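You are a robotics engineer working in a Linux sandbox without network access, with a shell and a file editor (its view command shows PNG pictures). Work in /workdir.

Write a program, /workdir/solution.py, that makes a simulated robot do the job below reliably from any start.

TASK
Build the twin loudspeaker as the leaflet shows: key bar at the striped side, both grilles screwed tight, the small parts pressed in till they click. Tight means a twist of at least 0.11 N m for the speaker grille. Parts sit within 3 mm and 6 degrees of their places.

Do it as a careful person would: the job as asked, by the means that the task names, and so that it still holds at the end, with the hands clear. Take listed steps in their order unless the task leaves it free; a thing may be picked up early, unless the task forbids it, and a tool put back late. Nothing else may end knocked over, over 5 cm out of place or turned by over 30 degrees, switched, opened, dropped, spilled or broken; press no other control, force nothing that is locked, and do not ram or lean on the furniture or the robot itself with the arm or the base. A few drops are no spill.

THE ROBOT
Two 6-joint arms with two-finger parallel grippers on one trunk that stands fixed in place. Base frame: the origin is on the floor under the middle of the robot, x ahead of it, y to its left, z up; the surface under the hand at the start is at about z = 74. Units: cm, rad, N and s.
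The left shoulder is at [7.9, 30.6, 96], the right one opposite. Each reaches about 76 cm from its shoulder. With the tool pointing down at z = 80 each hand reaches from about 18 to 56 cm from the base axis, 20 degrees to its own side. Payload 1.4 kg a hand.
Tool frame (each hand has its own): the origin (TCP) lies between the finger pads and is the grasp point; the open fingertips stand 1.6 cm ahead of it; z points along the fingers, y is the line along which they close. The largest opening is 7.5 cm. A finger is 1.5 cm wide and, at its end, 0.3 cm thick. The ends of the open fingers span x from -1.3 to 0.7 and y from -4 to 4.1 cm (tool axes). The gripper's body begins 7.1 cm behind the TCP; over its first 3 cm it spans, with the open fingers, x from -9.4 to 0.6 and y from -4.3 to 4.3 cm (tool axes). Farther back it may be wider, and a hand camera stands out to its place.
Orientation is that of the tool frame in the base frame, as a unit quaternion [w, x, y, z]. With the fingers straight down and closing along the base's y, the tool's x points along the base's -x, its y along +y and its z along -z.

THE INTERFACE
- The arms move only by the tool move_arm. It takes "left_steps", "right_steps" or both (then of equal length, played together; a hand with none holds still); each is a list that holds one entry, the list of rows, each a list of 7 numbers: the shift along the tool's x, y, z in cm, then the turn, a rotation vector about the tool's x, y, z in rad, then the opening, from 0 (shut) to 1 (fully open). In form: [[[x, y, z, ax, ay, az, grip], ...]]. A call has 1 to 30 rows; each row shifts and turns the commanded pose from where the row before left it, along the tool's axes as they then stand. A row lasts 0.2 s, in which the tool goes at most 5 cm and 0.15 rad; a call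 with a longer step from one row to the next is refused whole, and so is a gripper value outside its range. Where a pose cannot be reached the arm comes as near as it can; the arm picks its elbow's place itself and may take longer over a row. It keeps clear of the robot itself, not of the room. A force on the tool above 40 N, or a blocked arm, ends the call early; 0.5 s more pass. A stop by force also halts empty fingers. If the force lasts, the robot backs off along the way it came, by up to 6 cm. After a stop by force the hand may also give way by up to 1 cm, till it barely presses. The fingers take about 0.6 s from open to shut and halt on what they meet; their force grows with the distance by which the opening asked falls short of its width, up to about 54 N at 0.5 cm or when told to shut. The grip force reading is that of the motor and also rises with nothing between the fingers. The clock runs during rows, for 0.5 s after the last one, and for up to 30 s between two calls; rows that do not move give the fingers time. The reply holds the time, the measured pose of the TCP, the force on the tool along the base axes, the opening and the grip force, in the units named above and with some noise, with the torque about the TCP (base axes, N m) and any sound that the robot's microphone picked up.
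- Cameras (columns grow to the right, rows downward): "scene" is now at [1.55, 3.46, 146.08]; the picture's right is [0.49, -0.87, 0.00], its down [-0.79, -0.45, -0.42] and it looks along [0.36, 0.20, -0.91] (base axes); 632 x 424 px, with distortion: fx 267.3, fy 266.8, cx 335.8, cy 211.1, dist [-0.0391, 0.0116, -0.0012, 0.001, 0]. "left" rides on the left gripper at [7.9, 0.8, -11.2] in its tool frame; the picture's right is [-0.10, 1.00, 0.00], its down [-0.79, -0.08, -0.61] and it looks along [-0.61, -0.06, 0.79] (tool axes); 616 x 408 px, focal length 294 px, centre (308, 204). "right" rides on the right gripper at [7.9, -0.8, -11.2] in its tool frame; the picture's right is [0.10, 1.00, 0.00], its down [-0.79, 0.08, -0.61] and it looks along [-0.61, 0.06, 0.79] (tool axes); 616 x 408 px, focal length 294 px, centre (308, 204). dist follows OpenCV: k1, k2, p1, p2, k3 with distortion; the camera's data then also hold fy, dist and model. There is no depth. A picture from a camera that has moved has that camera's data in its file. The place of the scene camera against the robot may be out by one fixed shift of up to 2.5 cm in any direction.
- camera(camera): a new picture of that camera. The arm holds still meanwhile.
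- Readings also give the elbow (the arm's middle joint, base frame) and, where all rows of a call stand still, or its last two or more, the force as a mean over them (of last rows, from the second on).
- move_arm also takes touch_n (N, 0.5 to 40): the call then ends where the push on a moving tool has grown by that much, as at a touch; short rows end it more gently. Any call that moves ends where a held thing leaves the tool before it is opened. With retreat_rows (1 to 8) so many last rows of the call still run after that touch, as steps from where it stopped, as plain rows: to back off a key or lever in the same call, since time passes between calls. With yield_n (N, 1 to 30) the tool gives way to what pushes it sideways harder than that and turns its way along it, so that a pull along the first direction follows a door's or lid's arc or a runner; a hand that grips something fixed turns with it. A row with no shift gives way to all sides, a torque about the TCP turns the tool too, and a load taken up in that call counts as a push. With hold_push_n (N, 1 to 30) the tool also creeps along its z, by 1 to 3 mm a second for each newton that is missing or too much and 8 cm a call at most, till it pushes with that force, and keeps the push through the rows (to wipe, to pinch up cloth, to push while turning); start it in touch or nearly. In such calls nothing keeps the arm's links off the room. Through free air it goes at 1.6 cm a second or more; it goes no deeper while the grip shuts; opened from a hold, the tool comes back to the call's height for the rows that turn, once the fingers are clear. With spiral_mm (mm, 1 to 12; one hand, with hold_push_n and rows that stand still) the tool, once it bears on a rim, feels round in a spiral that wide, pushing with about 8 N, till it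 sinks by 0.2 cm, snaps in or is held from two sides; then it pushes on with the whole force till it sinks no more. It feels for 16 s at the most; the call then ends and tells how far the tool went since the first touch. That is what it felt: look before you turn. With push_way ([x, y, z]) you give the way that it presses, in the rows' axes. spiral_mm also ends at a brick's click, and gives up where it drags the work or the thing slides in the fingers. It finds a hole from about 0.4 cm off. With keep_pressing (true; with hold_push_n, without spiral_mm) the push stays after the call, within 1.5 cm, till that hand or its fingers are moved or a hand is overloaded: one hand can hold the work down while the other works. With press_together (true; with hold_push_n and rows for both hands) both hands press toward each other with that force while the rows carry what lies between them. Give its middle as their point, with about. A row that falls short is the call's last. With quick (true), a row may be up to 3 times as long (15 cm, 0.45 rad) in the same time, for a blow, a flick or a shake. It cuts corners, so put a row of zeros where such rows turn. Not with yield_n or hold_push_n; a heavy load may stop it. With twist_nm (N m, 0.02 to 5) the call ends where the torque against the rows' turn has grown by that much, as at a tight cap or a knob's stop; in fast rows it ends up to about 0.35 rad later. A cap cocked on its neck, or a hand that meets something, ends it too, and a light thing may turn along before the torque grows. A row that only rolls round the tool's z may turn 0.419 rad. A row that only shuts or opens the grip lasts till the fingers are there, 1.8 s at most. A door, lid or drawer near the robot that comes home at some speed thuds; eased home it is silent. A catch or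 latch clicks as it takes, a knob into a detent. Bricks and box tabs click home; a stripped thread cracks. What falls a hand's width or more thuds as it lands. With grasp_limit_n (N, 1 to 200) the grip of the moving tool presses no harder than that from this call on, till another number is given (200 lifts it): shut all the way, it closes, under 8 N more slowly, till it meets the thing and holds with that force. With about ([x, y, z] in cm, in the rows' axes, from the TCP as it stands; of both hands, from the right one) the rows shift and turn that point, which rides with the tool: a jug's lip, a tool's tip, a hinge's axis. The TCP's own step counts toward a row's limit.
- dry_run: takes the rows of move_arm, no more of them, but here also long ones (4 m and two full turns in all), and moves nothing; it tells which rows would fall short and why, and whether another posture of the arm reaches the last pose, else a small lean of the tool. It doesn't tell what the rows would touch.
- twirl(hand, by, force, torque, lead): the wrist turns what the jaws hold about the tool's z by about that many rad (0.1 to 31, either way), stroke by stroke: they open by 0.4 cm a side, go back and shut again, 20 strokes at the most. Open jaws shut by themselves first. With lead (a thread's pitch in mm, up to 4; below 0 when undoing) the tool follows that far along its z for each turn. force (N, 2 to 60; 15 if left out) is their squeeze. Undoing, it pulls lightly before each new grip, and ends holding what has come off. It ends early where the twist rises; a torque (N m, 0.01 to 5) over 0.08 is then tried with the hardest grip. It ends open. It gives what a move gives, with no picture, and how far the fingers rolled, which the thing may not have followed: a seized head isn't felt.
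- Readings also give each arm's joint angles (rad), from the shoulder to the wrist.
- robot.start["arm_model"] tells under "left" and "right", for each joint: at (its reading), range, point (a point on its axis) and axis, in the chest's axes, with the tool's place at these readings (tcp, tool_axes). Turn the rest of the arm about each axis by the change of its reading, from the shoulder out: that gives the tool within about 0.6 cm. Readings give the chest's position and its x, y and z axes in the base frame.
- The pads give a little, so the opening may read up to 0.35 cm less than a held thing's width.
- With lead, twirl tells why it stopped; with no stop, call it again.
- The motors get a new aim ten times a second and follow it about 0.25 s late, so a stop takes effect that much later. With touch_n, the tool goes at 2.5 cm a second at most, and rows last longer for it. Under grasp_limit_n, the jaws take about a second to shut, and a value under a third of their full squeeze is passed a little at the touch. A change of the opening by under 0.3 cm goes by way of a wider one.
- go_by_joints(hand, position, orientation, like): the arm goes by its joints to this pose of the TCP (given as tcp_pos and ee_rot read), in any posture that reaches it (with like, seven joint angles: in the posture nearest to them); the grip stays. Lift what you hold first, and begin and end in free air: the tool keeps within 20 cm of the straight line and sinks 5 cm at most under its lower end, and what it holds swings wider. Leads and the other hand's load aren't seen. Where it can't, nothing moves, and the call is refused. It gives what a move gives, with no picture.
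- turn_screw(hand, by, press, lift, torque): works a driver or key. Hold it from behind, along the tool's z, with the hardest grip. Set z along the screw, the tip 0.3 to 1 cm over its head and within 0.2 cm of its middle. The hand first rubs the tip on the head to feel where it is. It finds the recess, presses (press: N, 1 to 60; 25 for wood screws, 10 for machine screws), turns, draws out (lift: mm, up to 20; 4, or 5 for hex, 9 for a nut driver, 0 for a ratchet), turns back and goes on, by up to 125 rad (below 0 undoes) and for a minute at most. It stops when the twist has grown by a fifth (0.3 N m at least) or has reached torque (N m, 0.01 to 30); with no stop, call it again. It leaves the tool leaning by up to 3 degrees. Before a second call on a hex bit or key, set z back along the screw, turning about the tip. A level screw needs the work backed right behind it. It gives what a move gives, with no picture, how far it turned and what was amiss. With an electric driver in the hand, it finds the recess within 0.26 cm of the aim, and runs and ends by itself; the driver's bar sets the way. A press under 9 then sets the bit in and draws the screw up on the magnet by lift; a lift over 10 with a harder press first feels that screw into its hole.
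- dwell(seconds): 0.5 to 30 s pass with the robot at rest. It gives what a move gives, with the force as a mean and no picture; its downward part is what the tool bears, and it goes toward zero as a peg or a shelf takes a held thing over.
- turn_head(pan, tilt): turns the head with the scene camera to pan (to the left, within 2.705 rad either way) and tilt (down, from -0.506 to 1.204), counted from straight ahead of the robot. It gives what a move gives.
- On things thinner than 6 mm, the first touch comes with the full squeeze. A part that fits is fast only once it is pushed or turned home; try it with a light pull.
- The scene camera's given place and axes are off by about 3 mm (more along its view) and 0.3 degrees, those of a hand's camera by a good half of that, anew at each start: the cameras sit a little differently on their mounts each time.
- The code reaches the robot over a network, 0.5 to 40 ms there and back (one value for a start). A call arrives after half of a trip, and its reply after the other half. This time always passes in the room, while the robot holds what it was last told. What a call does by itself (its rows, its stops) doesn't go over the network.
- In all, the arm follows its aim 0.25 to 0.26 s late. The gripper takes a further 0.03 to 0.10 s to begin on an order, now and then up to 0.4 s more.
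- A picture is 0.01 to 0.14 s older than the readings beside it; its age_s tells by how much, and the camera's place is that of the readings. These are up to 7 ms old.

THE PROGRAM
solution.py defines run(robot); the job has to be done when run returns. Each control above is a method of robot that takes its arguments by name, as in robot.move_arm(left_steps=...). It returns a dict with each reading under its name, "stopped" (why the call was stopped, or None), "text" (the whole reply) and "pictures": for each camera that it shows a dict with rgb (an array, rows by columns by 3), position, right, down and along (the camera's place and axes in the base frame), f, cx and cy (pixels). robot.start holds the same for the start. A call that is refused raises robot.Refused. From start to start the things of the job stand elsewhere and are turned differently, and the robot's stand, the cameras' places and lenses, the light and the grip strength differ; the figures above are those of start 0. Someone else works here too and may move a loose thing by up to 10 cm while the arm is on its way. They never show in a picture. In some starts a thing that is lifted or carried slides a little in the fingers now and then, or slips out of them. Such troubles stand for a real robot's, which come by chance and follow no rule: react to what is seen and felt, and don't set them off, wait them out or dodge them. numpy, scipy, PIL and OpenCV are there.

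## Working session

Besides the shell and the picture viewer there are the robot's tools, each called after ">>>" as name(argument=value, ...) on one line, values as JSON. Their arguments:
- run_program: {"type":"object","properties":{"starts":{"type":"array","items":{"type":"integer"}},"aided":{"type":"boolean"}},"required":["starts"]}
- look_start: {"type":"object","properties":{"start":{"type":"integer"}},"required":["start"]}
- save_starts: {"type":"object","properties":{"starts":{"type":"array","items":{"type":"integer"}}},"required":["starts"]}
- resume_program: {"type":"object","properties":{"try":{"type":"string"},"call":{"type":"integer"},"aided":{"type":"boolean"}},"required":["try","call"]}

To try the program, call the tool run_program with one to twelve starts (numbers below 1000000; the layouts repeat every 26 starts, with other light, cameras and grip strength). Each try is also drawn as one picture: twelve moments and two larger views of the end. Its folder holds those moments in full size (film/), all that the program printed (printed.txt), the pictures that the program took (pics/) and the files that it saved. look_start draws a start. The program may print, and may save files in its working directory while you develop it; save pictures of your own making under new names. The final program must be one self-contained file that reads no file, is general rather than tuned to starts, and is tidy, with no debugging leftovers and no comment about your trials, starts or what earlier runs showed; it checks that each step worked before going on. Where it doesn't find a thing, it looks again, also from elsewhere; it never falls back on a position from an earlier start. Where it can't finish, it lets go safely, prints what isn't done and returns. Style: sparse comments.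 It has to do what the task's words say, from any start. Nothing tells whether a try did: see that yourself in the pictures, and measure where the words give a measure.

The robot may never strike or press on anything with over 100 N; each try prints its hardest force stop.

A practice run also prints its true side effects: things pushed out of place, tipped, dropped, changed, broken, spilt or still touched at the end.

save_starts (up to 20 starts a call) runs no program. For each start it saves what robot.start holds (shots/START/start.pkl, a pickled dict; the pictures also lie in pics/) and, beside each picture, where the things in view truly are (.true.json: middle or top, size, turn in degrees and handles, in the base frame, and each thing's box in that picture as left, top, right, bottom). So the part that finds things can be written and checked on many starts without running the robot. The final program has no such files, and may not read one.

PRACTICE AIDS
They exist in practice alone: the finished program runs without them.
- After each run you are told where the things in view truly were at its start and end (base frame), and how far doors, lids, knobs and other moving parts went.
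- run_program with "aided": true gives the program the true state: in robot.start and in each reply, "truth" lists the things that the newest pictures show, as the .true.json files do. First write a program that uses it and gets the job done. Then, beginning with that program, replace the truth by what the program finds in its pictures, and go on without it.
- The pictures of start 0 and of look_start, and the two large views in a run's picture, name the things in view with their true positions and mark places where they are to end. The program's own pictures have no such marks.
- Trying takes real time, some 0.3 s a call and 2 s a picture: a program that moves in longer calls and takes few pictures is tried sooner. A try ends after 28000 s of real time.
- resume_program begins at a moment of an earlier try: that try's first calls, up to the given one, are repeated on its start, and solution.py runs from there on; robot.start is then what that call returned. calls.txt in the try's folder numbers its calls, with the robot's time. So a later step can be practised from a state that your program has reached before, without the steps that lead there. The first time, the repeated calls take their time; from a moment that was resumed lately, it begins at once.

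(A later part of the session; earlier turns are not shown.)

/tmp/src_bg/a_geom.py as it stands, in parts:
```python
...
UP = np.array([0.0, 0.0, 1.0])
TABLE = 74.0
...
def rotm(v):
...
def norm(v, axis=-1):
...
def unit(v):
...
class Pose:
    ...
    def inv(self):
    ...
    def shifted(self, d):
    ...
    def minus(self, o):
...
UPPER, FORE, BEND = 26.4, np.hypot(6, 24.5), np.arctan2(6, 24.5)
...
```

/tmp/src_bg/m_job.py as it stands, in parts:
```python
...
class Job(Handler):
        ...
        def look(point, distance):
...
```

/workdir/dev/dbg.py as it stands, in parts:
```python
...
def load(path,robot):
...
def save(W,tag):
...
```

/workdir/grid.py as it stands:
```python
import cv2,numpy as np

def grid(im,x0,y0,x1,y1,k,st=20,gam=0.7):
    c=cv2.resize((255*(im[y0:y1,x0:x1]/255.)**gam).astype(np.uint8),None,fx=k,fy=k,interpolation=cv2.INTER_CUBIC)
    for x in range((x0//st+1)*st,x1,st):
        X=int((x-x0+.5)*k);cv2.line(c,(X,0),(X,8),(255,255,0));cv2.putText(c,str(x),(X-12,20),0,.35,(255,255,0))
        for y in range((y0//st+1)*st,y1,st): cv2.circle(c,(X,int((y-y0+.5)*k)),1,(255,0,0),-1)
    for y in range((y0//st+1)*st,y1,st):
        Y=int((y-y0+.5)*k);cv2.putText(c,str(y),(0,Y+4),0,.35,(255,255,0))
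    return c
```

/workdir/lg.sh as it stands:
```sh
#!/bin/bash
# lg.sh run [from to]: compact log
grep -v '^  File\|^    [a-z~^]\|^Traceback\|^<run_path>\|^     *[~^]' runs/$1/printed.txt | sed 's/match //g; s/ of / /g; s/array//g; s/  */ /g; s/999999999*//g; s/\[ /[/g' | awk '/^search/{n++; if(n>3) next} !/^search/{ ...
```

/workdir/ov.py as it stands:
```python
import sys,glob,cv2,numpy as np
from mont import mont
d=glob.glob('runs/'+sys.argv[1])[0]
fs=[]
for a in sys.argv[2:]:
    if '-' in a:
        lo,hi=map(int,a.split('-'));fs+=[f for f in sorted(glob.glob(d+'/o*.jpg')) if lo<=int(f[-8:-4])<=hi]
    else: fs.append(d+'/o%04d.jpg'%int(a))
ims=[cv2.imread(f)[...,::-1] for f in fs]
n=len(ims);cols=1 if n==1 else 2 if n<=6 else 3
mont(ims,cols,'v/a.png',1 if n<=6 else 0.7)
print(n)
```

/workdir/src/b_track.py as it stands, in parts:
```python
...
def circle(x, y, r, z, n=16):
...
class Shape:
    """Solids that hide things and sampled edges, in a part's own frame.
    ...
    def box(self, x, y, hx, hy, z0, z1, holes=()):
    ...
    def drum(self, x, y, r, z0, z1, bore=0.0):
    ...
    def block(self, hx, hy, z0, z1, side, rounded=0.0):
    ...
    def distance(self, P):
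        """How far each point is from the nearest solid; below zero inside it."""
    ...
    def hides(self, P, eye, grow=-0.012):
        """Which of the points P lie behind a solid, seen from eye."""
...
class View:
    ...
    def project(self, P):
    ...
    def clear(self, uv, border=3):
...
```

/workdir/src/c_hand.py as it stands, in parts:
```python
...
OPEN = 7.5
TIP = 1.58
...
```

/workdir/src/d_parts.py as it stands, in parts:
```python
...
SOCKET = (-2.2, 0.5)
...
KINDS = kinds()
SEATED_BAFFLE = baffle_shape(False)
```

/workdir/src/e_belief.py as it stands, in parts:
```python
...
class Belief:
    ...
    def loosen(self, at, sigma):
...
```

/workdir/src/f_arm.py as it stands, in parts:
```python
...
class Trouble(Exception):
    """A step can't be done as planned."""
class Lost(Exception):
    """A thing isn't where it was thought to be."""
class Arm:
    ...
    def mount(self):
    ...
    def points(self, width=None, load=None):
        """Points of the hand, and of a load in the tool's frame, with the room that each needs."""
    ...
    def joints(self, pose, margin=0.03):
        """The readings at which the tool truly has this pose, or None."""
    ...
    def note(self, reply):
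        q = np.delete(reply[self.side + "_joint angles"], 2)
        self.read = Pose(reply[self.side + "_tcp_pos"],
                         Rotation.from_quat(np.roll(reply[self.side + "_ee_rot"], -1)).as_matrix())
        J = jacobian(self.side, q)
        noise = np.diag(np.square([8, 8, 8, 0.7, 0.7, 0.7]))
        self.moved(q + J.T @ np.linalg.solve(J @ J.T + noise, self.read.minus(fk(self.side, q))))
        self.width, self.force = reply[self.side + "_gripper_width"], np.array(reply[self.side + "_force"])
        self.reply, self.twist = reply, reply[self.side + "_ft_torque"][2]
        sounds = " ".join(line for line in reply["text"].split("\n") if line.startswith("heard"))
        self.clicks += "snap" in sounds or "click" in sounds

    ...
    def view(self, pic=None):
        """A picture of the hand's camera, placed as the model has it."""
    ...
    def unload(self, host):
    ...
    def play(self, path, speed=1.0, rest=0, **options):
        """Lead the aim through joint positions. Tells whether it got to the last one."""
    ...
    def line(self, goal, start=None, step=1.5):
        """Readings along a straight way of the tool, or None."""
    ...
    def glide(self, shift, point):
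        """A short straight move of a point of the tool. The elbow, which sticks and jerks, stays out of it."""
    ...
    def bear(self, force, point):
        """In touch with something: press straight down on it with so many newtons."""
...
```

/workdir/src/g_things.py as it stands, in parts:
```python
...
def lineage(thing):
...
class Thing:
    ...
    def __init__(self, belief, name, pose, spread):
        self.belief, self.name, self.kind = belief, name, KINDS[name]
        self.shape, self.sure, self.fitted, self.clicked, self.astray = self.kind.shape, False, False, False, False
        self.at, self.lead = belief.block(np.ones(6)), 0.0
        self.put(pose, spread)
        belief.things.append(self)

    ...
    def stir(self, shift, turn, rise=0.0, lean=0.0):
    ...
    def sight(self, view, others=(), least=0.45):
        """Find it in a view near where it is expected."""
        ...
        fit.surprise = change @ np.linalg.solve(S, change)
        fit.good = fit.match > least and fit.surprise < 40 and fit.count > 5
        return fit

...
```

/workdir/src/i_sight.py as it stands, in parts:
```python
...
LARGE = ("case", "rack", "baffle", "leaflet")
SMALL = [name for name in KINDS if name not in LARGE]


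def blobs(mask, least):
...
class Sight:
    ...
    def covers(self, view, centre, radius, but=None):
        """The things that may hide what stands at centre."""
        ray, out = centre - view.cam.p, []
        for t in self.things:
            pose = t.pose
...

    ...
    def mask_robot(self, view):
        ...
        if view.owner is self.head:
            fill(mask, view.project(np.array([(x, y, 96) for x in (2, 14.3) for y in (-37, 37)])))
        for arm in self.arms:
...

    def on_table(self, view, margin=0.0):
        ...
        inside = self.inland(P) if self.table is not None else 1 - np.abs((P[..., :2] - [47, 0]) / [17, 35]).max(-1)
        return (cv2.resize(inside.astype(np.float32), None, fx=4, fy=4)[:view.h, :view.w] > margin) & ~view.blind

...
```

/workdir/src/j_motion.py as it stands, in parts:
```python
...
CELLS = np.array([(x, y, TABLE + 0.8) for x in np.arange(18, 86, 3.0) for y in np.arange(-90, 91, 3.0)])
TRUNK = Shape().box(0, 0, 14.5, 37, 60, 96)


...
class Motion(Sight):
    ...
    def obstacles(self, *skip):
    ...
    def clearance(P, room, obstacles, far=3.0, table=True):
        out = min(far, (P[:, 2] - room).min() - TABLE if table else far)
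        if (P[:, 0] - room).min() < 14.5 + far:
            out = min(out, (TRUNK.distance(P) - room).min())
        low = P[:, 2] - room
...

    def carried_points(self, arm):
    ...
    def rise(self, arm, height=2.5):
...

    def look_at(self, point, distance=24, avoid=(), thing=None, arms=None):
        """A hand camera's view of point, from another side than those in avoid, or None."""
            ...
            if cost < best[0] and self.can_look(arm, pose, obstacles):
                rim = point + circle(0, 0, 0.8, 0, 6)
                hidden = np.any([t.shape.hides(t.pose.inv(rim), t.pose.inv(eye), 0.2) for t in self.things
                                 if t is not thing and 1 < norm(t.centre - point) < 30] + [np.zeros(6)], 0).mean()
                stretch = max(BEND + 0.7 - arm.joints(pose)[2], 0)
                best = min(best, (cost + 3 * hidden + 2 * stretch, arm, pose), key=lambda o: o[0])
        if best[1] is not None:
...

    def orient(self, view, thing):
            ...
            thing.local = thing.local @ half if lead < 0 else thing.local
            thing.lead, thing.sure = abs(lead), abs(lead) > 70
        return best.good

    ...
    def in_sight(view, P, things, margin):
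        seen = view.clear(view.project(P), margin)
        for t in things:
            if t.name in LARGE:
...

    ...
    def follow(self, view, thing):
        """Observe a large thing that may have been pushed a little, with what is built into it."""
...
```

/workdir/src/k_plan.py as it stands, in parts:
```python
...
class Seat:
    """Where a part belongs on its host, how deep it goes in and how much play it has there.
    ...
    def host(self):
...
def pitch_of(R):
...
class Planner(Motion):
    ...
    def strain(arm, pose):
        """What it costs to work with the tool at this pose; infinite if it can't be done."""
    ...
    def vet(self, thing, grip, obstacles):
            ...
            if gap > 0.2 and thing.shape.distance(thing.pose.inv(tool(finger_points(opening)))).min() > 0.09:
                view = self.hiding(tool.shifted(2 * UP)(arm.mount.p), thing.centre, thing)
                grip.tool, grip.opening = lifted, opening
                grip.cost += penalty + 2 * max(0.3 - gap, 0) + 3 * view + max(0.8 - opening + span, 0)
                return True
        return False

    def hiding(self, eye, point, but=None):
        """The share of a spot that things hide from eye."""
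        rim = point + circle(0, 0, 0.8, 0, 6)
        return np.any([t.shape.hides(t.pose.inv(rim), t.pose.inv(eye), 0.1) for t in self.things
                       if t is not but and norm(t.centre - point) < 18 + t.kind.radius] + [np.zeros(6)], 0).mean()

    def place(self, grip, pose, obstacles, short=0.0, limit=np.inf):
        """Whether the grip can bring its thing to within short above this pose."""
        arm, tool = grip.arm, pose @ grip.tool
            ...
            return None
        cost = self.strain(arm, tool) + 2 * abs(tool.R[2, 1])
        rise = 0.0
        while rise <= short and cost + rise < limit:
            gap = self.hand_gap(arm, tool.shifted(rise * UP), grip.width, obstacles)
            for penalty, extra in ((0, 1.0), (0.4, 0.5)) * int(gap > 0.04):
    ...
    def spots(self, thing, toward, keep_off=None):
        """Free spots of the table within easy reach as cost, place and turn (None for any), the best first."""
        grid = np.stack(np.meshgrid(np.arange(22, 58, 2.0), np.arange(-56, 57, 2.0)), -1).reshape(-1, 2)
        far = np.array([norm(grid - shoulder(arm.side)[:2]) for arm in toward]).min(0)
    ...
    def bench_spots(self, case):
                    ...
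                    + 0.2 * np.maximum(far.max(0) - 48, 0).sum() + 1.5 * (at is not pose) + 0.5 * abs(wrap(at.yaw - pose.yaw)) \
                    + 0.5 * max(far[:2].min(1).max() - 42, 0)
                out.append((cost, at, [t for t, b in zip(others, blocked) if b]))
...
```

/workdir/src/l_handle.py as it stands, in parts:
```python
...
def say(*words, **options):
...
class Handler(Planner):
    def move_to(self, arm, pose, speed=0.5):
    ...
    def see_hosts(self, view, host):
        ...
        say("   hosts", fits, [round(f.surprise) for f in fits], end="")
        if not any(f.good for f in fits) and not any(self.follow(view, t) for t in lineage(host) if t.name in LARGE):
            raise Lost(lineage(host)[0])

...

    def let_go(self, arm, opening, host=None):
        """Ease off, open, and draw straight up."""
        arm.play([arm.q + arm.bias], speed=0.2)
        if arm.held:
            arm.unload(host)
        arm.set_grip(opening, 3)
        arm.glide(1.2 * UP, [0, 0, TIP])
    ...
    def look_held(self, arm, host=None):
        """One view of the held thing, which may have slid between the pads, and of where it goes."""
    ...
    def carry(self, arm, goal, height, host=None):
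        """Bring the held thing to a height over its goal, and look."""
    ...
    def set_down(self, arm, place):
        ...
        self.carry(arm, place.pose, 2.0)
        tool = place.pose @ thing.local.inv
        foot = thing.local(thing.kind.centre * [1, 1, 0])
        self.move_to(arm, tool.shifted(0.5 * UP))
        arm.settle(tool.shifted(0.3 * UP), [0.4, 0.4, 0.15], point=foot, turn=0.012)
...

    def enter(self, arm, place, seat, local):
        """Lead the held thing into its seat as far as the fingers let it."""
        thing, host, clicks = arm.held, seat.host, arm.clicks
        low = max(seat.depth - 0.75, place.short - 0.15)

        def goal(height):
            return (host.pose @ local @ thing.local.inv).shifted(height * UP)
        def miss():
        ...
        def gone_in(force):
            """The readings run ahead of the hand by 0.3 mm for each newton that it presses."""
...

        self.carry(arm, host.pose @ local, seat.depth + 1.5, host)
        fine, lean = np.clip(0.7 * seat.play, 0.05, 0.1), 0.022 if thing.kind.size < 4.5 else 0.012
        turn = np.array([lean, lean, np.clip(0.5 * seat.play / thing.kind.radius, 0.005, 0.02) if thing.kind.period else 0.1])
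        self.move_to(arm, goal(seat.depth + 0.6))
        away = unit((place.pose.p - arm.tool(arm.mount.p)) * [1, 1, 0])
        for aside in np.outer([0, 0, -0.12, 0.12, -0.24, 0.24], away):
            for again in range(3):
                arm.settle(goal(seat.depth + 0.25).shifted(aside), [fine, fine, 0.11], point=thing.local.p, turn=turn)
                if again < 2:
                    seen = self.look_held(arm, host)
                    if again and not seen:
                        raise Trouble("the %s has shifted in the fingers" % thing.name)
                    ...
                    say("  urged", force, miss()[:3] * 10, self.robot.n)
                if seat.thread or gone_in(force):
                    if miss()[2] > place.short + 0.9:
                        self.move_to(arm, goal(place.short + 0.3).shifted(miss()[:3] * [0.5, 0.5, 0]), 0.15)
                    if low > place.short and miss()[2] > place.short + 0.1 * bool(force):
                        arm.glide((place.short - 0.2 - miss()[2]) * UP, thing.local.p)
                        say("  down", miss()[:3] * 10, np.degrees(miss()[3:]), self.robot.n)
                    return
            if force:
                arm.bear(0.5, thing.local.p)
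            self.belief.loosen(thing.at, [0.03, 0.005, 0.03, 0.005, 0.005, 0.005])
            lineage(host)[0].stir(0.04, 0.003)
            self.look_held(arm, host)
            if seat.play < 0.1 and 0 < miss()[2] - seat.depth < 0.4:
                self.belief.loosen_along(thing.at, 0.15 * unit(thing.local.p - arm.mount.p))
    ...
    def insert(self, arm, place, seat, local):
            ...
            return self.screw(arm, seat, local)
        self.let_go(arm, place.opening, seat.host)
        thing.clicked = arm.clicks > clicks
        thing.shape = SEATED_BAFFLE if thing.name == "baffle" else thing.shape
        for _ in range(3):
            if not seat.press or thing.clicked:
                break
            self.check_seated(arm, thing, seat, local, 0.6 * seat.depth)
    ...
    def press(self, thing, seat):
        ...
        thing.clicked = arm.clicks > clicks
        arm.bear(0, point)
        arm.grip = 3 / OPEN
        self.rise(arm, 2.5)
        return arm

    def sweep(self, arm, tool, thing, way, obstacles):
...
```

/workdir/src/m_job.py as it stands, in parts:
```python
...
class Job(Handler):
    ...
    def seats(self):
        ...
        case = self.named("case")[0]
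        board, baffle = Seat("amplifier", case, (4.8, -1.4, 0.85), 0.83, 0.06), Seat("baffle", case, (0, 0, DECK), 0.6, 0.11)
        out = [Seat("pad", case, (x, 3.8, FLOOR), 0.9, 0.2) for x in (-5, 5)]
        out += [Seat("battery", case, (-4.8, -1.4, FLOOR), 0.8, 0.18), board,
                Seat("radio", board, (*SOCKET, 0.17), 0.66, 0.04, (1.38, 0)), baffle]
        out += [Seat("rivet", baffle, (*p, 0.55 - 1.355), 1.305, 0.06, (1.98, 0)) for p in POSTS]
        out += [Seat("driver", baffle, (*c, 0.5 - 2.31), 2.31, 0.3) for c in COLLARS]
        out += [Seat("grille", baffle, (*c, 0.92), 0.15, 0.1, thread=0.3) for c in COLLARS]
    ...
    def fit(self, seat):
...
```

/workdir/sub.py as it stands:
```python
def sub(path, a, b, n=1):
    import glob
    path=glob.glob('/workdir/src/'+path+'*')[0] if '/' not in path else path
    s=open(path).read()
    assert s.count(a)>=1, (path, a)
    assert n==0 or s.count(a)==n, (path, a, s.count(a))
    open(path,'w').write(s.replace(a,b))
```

```bash
cd /workdir && cat > e1.py <<'E'
from sub import sub
# sounds
sub('f_','''        self.clicks += "snap" in sounds or "click" in sounds''','''        self.clicks += sounds.count("snap") + sounds.count("click") - sounds.count("pop")''')
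# thin evidence for large things
sub('g_','''        fit.good = fit.match > least and fit.surprise < 40 and fit.count > 5''','''        fit.good = fit.match > least and fit.surprise < 40 and fit.count > (25 if self.name in LARGE and reach > 3.5 else 5)''')
sub('g_','''abs(lead) > 70''' if False else '''self.at, self.lead = belief.block(np.ones(6)), 0.0''','''self.at, self.lead = belief.block(np.ones(6)), 0.0''')
sub('j_','abs(lead) > 70','abs(lead) > 50')
sub('l_','''        if not any(f.good for f in fits) and not any(self.follow(view, t) for t in lineage(host) if t.name in LARGE):
            raise Lost(lineage(host)[0])''','''        if max(f.count for f in fits) > 25 and not any(f.good for f in fits) \\
                and not any(self.follow(view, t) for t in lineage(host) if t.name in LARGE):
            raise Lost(lineage(host)[0])''')
# letting go
sub('l_','''    def let_go(self, arm, opening, host=None):
        """Ease off, open, and draw straight up."""
        arm.play([arm.q + arm.bias], speed=0.2)
        if arm.held:
            arm.unload(host)
''','''    def let_go(self, arm, opening, host=None, push=0.0):
        """Ease off to a light push, open, and draw straight up."""
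        if arm.held:
            arm.unload(host)
        arm.bear(push, [0, 0, TIP])
''')
sub('l_','''        self.let_go(arm, place.opening, seat.host)
        thing.clicked = arm.clicks > clicks
        thing.shape = SEATED_BAFFLE if thing.name == "baffle" else thing.shape
        for _ in range(3):''','''        self.let_go(arm, place.opening, seat.host, 3.0 * (arm.clicks > clicks))
        thing.clicked = arm.clicks > clicks
        self.drive_home(arm, thing, seat, local)

    def drive_home(self, arm, thing, seat, local):
        thing.shape = SEATED_BAFFLE if thing.name == "baffle" else thing.shape
        for _ in range(3):''')
sub('l_','''        thing.clicked = arm.clicks > clicks
        arm.bear(0, point)
        arm.grip = 3 / OPEN
        self.rise(arm, 2.5)
''','''        arm.bear(0, point)
        arm.grip = 3 / OPEN
        self.rise(arm, 2.5)
        thing.clicked = arm.clicks > clicks
''')
# set down
sub('l_','''        tool = place.pose @ thing.local.inv
        foot = thing.local(thing.kind.centre * [1, 1, 0])
        self.move_to''','''        foot, level = thing.local(thing.kind.centre * [1, 1, 0]), place.pose @ thing.local.inv
        pts, room = arm.points(grip.width)
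        for share in np.linspace(0, 1, 5):
            R = rotm(share * (place.pose @ grip.tool).minus(level)[3:]) @ level.R
            tool = Pose(level(foot) - R @ foot, R)
            tool.p[2] += TABLE - tool(thing.local(thing.kind.hull))[:, 2].min() if share else 0
            spare = (tool(pts)[:, 2] - room).min() - TABLE
            if spare > -0.12:
                break
        tool.p[2] += max(-spare - 0.1, 0)
        self.move_to''')
# entering
sub('l_','''        thing, host, clicks = arm.held, seat.host, arm.clicks
        low = max(seat.depth - 0.75, place.short - 0.15)

''','''        thing, host, clicks = arm.held, seat.host, arm.clicks

''')
sub('l_','''        self.carry(arm, host.pose @ local, seat.depth + 1.5, host)
''','''        self.carry(arm, host.pose @ local, seat.depth + 1.5, host)
        if norm(thing.local.inv.minus(arm.hold.tool) * [1, 1, 1, 4, 4, 4]) > 0.6:
            arm.hold.tool = thing.local.inv
            anew = self.place(arm.hold, host.pose @ local, self.obstacles(thing), seat.short + 0.1)
            if anew is None or pitch_of(goal(0).R) > seat.lean + 0.4:
                raise Trouble("the %s has shifted in the fingers" % thing.name)
            place.short, place.opening = anew.short, anew.opening
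        if thing.name in LARGE:
            self.look_past(arm, goal(seat.depth + 0.9), host)
        low = max(seat.depth - 0.75, place.short - 0.15)
''')
sub('l_','''                if seat.thread or gone_in(force):
                    if miss()[2] > place.short + 0.9:
                        self.move_to(arm, goal(place.short + 0.3).shifted(miss()[:3] * [0.5, 0.5, 0]), 0.15)
                    if low > place.short and miss()[2] > place.short + 0.1 * bool(force):
                        arm.glide((place.short - 0.2 - miss()[2]) * UP, thing.local.p)
                        say("  down", miss()[:3] * 10, np.degrees(miss()[3:]), self.robot.n)
                    return
            if force:
                arm.bear(0.5, thing.local.p)
            self.belief.loosen(thing.at, [0.03, 0.005, 0.03, 0.005, 0.005, 0.005])
            lineage(host)[0].stir(0.04, 0.003)
            self.look_held(arm, host)
''','''                inside = place.short > seat.depth - 0.3 or gone_in(force)
                if inside:
                    break
            else:
                if force:
                    arm.bear(0.5, thing.local.p)
                self.belief.loosen(thing.at, [0.03, 0.005, 0.03, 0.005, 0.005, 0.005])
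                lineage(host)[0].stir(0.04, 0.003)
                self.look_held(arm, host)
                inside = gone_in(2)
            if inside:
                if miss()[2] > place.short + 0.9:
                    self.move_to(arm, goal(place.short + 0.3).shifted(miss()[:3] * [0.5, 0.5, 0]), 0.15)
                if low > place.short and miss()[2] > place.short + 0.1 * bool(force):
                    arm.glide((place.short - 0.2 - miss()[2]) * UP, thing.local.p)
                    say("  down", miss()[:3] * 10, np.degrees(miss()[3:]), self.robot.n)
                return
''')
sub('l_','''    def enter(self, arm, place, seat, local):''','''    def look_past(self, arm, over, host):
        """A large part hides where it goes, so hold it aside, to the left and right, and look."""
        pts, room = self.carried_points(arm)
        for side in (2.5, -2.5):
            for back in (3.5, 2.0, 0.0):
                pose = over.shifted(side * over.R[:, 1] + back * unit(over.R[:, 0] * [1, 1, 0]))
                if arm.line(pose) and self.clearance(pose(pts), room, self.obstacles()) > 0.6:
                    self.move_to(arm, pose)
                    self.look_held(arm, host)
                    break

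    def enter(self, arm, place, seat, local):''')
sub('m_','''Seat("amplifier", case, (4.8, -1.4, 0.85), 0.83, 0.06)''','''Seat("amplifier", case, (4.8, -1.4, 0.92), 0.76, 0.06)''')
sub('m_','''(*SOCKET, 0.17), 0.66, 0.04''','''(*SOCKET, 0.3), 0.53, 0.04''')
sub('m_','''(*c, 0.5 - 2.31), 2.31, 0.3)''','''(*c, 0.5 - 2.31), 0.42, 0.11)''')
# trunk
sub('k_','''    def hiding(self, eye, point, but=None):
        """The share of a spot that things hide from eye."""
        rim = point + circle(0, 0, 0.8, 0, 6)
        return np.any([t.shape.hides(t.pose.inv(rim), t.pose.inv(eye), 0.1) for t in self.things
                       if t is not but and norm(t.centre - point) < 18 + t.kind.radius] + [np.zeros(6)], 0).mean()

''','')
sub('j_','''    def look_at(self, point,''','''    def hiding(self, eye, point, but=None):
        """The share of a spot that things hide from eye. The robot's trunk counts threefold."""
        rim = point + circle(0, 0, 0.8, 0, 6)
        behind = [t.shape.hides(t.pose.inv(rim), t.pose.inv(eye), 0.15) for t in self.things
                  if t is not but and 1 < norm(t.centre - point) < 18 + t.kind.radius]
        return np.any(behind + [np.zeros(6)], 0).mean() + 3 * TRUNK.hides(rim, eye, 2.5).mean()

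    def look_at(self, point,''')
sub('j_','''                rim = point + circle(0, 0, 0.8, 0, 6)
                hidden = np.any([t.shape.hides(t.pose.inv(rim), t.pose.inv(eye), 0.2) for t in self.things
                                 if t is not thing and 1 < norm(t.centre - point) < 30] + [np.zeros(6)], 0).mean()
                stretch = max(BEND + 0.7 - arm.joints(pose)[2], 0)
                best = min(best, (cost + 3 * hidden + 2 * stretch, arm, pose), key=lambda o: o[0])''','''                stretch = max(BEND + 0.7 - arm.joints(pose)[2], 0)
                best = min(best, (cost + 3 * self.hiding(eye, point, thing) + 2 * stretch, arm, pose), key=lambda o: o[0])''')
sub('j_','''        seen = view.clear(view.project(P), margin)
''','''        seen = view.clear(view.project(P), margin) & ~TRUNK.hides(P, view.cam.p, 1.5)
''')
sub('j_','''TRUNK = Shape().box(0, 0, 14.5, 37, 60, 96)
''','')
sub('i_','''SMALL = [name for name in KINDS if name not in LARGE]
''','''SMALL = [name for name in KINDS if name not in LARGE]
TRUNK = Shape().box(0, 0, 14.5, 37, 60, 96)
''')
sub('i_','''        ray, out = centre - view.cam.p, []
''','''        ray, out = centre - view.cam.p, [(TRUNK, Pose(), 1.0)] * (view.owner is not self.head and view.cam.p[0] < 16)
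''')
sub('k_','''view = self.hiding(tool.shifted(2 * UP)(arm.mount.p), thing.centre, thing)''','''view = max(self.hiding(tool.shifted(h * UP)(arm.mount.p), thing.centre, thing) for h in (1, 3))''')
E
python e1.py && python - <<'E'
from lib import *
print(TRUNK.hides(np.array([[22.,-41,75]]),np.array([10.,-33,99]),2.5))
E
python ov.py 032_start41 530-550
```

```text
[ True]
7
```

```bash
cd /workdir && cat > a_.py <<'E'
from lib import *
import glob
for f in sorted(glob.glob('runs/032_start41/v05[3-6]*.pkl')):
    d=pickle.load(open(f,'rb'));print(f[-8:-4],d['side'],d['cam'][0])
E
python a_.py; W=200 ./lg.sh 032_start41 | tail -42 | head -30
```

```text
0531 right [21.3   0.9  93.64]
0534 right [ 12.67 -39.44  89.72]
0538 left [19.62 33.02 96.94]
0541 right [ 10.84 -47.32  96.81]
0543 right [ 16.24 -38.71 100.36]
0546 right [ 12.46 -39.46  89.7 ]
0549 right [ 10.07 -40.46  96.94]
0551 right [ 52.23 -33.95  90.52]
0553 right [44.14 -8.93 92.3 ]
0555 right [ 48.42 -31.59  87.81]
0557 right [ 55.94 -37.57  84.23]
0559 right [ 51.95 -23.38  86.62]
0561 right [ 56.08 -37.61  84.43]
0565 left [20.21 25.76 96.85]
0567 left [44.29 52.83 92.96]
0569 left [52.86 25.87 90.76]
 534
search ['rivet'] [30. 24. 74.8] 5.08
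search ['rivet'] [24. -42. 74.8] 4.87
fit rivet at 22.5, -41.7 right pitch 10 cost 0.2 short 0.1
Looking for the rivet again.
 546
search ['rivet'] [24. -42. 74.8] 4.85
search ['rivet'] [75. -51. 74.8] 4.70
search ['rivet'] [63. -9. 74.8] 4.41
   (+10 searches)
fit rivet at 22.5, -41.6 right pitch 10 cost 0.2 short 0.1
Looking for the rivet again.
 611
search ['rivet'] [24. -42. 74.8] 4.84
search ['rivet'] [75. -66. 74.8] 2.41
search ['rivet'] [36. 6. 74.8] 2.14
   (+1 searches)
fit rivet at 22.5, -41.6 right pitch 10 cost 0.2 short 0.1
Looking for the rivet again.
 625
search ['rivet'] [24. -42. 74.8] 4.83
search ['rivet'] [30. -39. 74.8] 1.85
fit rivet at 22.4, -42.0 right pitch 10 cost 0.2 short 0.1
Looking for the rivet again.
 633
search ['rivet'] [24. -42. 74.8] 4.83
search ['rivet'] [30. -39. 74.8] 1.82
fit rivet at 22.4, -42.0 right pitch 10 cost 0.2 short 0.1
Looking for the rivet again.
 641
```

View /workdir/v/a.png

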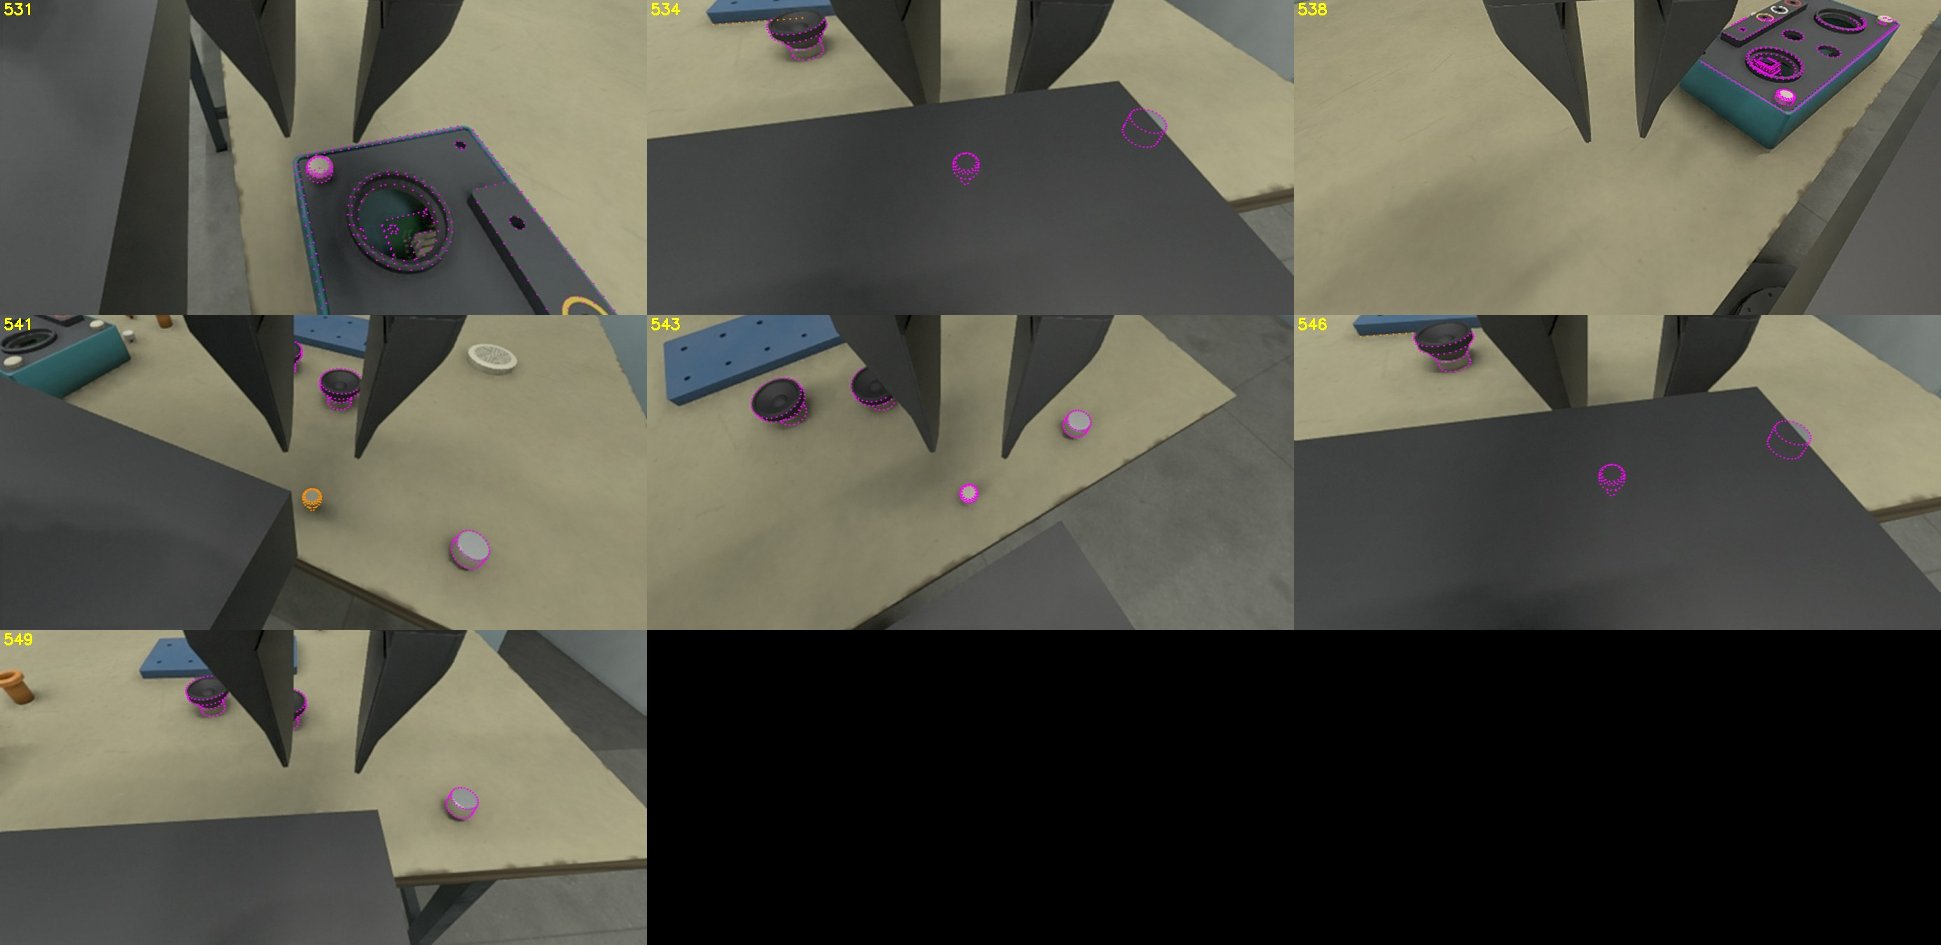

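```bash
cd /workdir && cat > a_.py <<'E'
from lib import *
def ray(n,u,v,run='032_start41'):
    d=pickle.load(open('runs/%s/v%04d.pkl'%(run,n),'rb'));p,R=d['cam']
    return p,unit(R@np.r_[(np.array([u,v])-d['c'])/d['f'],1])
def tri(rs):
    A=sum(np.eye(3)-np.outer(d,d) for p,d in rs);b=sum((np.eye(3)-np.outer(d,d))@p for p,d in rs);X=np.linalg.solve(A,b)
    return X,[round(norm(np.cross(X-p,d)),2) for p,d in rs]
def uv(x,y): return 615-x/1.05,299-y/1.05
print(tri([ray(534,*uv(472,81)),ray(541,*uv(291,177)),ray(549,*uv(377,181)),ray(543,*uv(414,207))]))
for n,pts in ((534,[(0,139),(640,275)]),(541,[(0,71),(297,243),(214,313)]),(549,[(0,201),(412,313)]),(531,[(190,2),(187,313),(150,2),(100,313)])):
    for x,y in pts:
        p,d=ray(n,*uv(x,y))
        print(n,(x,y),[ (p+d*(z-p[2])/d[2]).round(1) for z in (80,86,88)])
E
python a_.py; python -c "
from PIL import Image
Image.open('/workdir/start0/pics/000_scene.png').resize((1264,848)).save('/workdir/v/a.png')"; ls runs/032_start41/film | head -3; ls runs/032_start41/*.png
```

```text
(array([ 16.74, -43.47,  85.85]), [np.float64(0.03), np.float64(0.06), np.float64(0.02), np.float64(0.06)])
534 (0, 139) [array([ 23.3, -28.7,  80. ]), array([ 16.7, -35.3,  86. ]), array([ 14.5, -37.5,  88. ])]
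534 (640, 275) [array([ 13.8, -49.4,  80. ]), array([ 13.1, -43.3,  86. ]), array([ 12.9, -41.2,  88. ])]
541 (0, 71) [array([ 19.4, -13.7,  80. ]), array([ 16.3, -25.7,  86. ]), array([ 15.3, -29.7,  88. ])]
541 (297, 243) [array([ 16.5, -43.6,  80. ]), array([ 14.5, -44.9,  86. ]), array([ 13.8, -45.4,  88. ])]
541 (214, 313) [array([ 12.2, -41.5,  80. ]), array([ 11.7, -43.6,  86. ]), array([ 11.5, -44.3,  88. ])]
549 (0, 201) [array([ 20.6, -22.8,  80. ]), array([ 16.9, -29. ,  86. ]), array([ 15.6, -31.1,  88. ])]
549 (412, 313) [array([ 13.2, -45.2,  80. ]), array([ 12.1, -43.5,  86. ]), array([ 11.7, -42.9,  88. ])]
531 (190, 2) [array([17.8, 32.3, 80. ]), array([19.3, 18.5, 86. ]), array([19.8, 13.9, 88. ])]
531 (187, 313) [array([17.5,  5.3, 80. ]), array([19.2,  3.4, 86. ]), array([19.7,  2.7, 88. ])]
531 (150, 2) [array([14.1, 33.5, 80. ]), array([17.2, 19.1, 86. ]), array([18.3, 14.4, 88. ])]
531 (100, 313) [array([14.5,  6.3, 80. ]), array([17.5,  3.9, 86. ]), array([18.5,  3.1, 88. ])]
00_0s.png
01_30s.png
02_73s.png
runs/032_start41/film.png
```

```bash
cd /workdir && cat > e1.py <<'E'
from sub import sub
sub('i_','''TRUNK = Shape().box(0, 0, 14.5, 37, 60, 96)''','''TRUNK = Shape().box(0, 0, 16.8, 43.5, 60, 85.9).drum(7.9, 30.6, 6, 85, 100).drum(7.9, -30.6, 6, 85, 100)''')
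sub('i_','''[(TRUNK, Pose(), 1.0)] * (view.owner is not self.head and view.cam.p[0] < 16)''','''[(TRUNK, Pose(), 0.3)] * int(view.cam.p[0] < 17)''')
sub('i_','''[(x, y, 96) for x in (2, 14.3) for y in (-37, 37)]''','''[(x, y, 85.9) for x in (2, 16.9) for y in (-43.6, 43.6)]''')
sub('i_','''        return (cv2.resize(inside''','''        inside[TRUNK.hides(P.reshape(-1, 3), view.cam.p, 0.2).reshape(inside.shape)] = -1
        return (cv2.resize(inside''')
sub('j_','''        if (P[:, 0] - room).min() < 14.5 + far:
            out = min(out, (TRUNK.distance(P) - room).min())''','''        if (P[:, 0] - room).min() < 17.6 + far:
            out = min(out, (TRUNK.distance(P) - room).min() - 0.8)''')
sub('j_','''        """The share of a spot that things hide from eye. The robot's trunk counts threefold."""''','''        """The share of a spot that things hide from eye, or more than all of it behind the robot's trunk."""''')
sub('j_','''+ 3 * TRUNK.hides(rim, eye, 2.5).mean()''','''+ 2 * TRUNK.hides(rim, eye, 0.4).any()''')
sub('j_','''~TRUNK.hides(P, view.cam.p, 1.5)''','''~TRUNK.hides(P, view.cam.p, 0.5)''')
sub('k_','''                grip.tool, grip.opening = lifted, opening
                grip.cost += penalty + 2 * max(0.3 - gap, 0) + 3 * view + max(0.8 - opening + span, 0)
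                return True''','''                grip.tool, grip.opening = lifted, opening
                grip.cost += penalty + 2 * max(0.3 - gap, 0) + 3 * view + max(0.8 - opening + span, 0)
                return view < 1.5''')
sub('k_','''        cost = self.strain(arm, tool) + 2 * abs(tool.R[2, 1])
''','''        cost = self.strain(arm, tool) + 2 * abs(tool.R[2, 1])
        if TRUNK.hides(pose.p + circle(0, 0, 1, 0, 4), tool(arm.mount.p), 0.4).any():
            return None
''')
sub('k_','''np.arange(22, 58, 2.0)''','''np.arange(26, 58, 2.0)''')
sub('k_','''                    + 0.5 * max(far[:2].min(1).max() - 42, 0)''','''                    + 0.5 * max(far[:2].min(1).max() - 42, 0) + 0.3 * max(23 - at(corners)[:, 0].min(), 0)''')
E
python e1.py; cat p1.py; sed -n 1,151p src/a_geom.py | sed -n 75,151p
```

```text
from sv import *
from col2 import NAME
from truths import truth
import re
class Fake:
    n=0
    def __init__(s,L):
        s.start=L[0][1]
        for _,r in L: r.setdefault('text','')
def world(s):
    L=log(s if s<12 else 0);W=Job(Fake(L));r=[r for tag,r in L if tag=='scene'][2]
    for a in W.arms: a.note(L[2][1])
    v=W.head.view(r['pictures']['scene']);W.find_table(v)
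    if s<12:
        W.find_leaflet(v);W.find_large(v)
        for g in W.find_small(v,W.things,200,False): W.note_down(v,g.name,g.pose,.3)
    else:
        for t in truth(s):
            n=NAME.get(t['name']) or {'volume knob':'knob'}.get(t['name'],'rack')
            W.add(n,flat(*t['centre'][:2],np.radians(t['yaw'])),.1)
    return W
def pick(W,t,g): W._t=t;g.arm.held=t;g.arm.hold=g;g.arm._g=g;print('      askew %.0f back %.1f open %.1f cost %.1f'%(np.degrees(norm(rotv(g.askew.R))),norm((g.point-t.kind.grips[0][0])[:2]),g.opening,g.cost)) if g.strain>2.5 else 0
def set_down(W,a,p): W._t.local=p.pose;a.held=None
def insert(W,a,p,seat,local):
    t=W._t;t.parent=seat.host;t.local=local;a.held=None
    print('     %.1fs'%(time.time()-T[0])) if time.time()-T[0]>3 else 0;T[0]=time.time()
Job.pick,Job.set_down,Job.insert=pick,set_down,insert
import lib
Job.fit.__globals__['say']=lambda *a,**k: print(*a) if a[0]!='fit' or float(a[-1].split()[1])>3 else 0
T=[0]
if __name__=='__main__':
  np.set_printoptions(precision=1,suppress=True)
  for s in map(int,sys.argv[1:]):
    W=world(s);print('=====',s,W.named('case'),np.degrees(W.named('case')[0].pose.yaw).round());T[0]=time.time()
    W.plan=W.seats()
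    try: W.bring_case()
    except Trouble as e: print('TROUBLE',e);continue
    T[0]=time.time()
    for seat in W.plan:
        if any(not t.fitted for t in W.named(seat.name)) and seat.host:
            try: W.fit(seat)
            except Trouble as e: print('TROUBLE',seat.name,e)
    @property
    def tilt(self):
        return np.arccos(np.clip(self.R[2, 2], -1, 1))

    def shifted(self, d):
        return Pose(self.p + d, self.R)

    def nudged(self, x):
        """Shift by x[:3] and turn by x[3:] about its own origin, both in the parent's axes."""
        return Pose(self.p + x[:3], rotm(x[3:]) @ self.R)

    def minus(self, o):
        return np.r_[self.p - o.p, rotv(self.R @ o.R.T)]


def flat(x, y, yaw=0.0, z=TABLE):
    return Pose([x, y, z], rz(yaw))


# ---------------------------------------------------------------- kinematics

Q_LO = np.array([-2.583, -1.536, 0.035, -1.536, 0.035, -2.059])
Q_HI = np.array([3.019, 2.059, 3.054, 1.536, 3.107, 2.059])
WRIST_TCP = np.array([4.4, 0.0, 16.63])
UPPER, FORE, BEND = 26.4, np.hypot(6, 24.5), np.arctan2(6, 24.5)


def shoulder(side):
    return np.array([6.0, -30.0 * SIDES[side], 96.0])


def chain(side, q):
    """Joint points, joint axes and the tool's pose."""
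    s = SIDES[side]
    A = rz(s * q[0])
    p1 = shoulder(side)
    p2 = p1 + 2 * A[:, 0]
    p3 = p2 + UPPER * (A @ ry(q[1]))[:, 2]
    p4 = p3 + A @ ry(q[1] + q[2]) @ [-6, 0, 24.5]
    B = A @ ry(q[1] + q[2] + q[3])
    w = p4 + 7.4 * B[:, 2]
    R = B @ rx(s * (q[4] - PI / 2)) @ rz(s * q[5])
    axes = [s * UP, A[:, 1], A[:, 1], A[:, 1], s * B[:, 0], s * R[:, 2]]
    return np.array([p1, p2, p3, p4, w, w]), np.array(axes), Pose(w + R @ WRIST_TCP, R)


def fk(side, q):
    return chain(side, q)[2]


def jacobian(side, q):
    pts, axes, tool = chain(side, q)
    return np.vstack([np.cross(axes, tool.p - pts).T, axes.T])


def ik(side, pose):
    s = SIDES[side]
    w = pose.p - pose.R @ WRIST_TCP - shoulder(side)
    a = np.arctan2(w[1], w[0])
    M = rz(-a) @ pose.R
    pitch = np.arctan2(M[0, 2], M[2, 2]) % (2 * PI)
    r, z = np.hypot(w[0], w[1]) - 2 - 7.4 * np.sin(pitch), w[2] - 7.4 * np.cos(pitch)
    c = (r * r + z * z - UPPER ** 2 - FORE ** 2) / (2 * UPPER * FORE)
    if abs(c) > 1:
        return None
    e = np.arccos(c)
    q2 = np.arctan2(r, z) - np.arctan2(FORE * np.sin(e), UPPER + FORE * c)
    return np.array([s * a, q2, e + BEND, pitch - q2 - e - BEND,
                     PI / 2 + s * np.arcsin(np.clip(-M[1, 2], -1, 1)), s * np.arctan2(M[1, 0], M[1, 1])])


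def cam_mount(side):
    s = SIDES[side]
    along = unit([-0.609, 0.06 * s, 0.791])
    right = np.array([0.0975 * s, 0.995, 0.0])
    right = unit(right - along * (along @ right))
    return Pose([7.92, -0.75 * s, -11.22], np.c_[right, np.cross(along, right), along])
```

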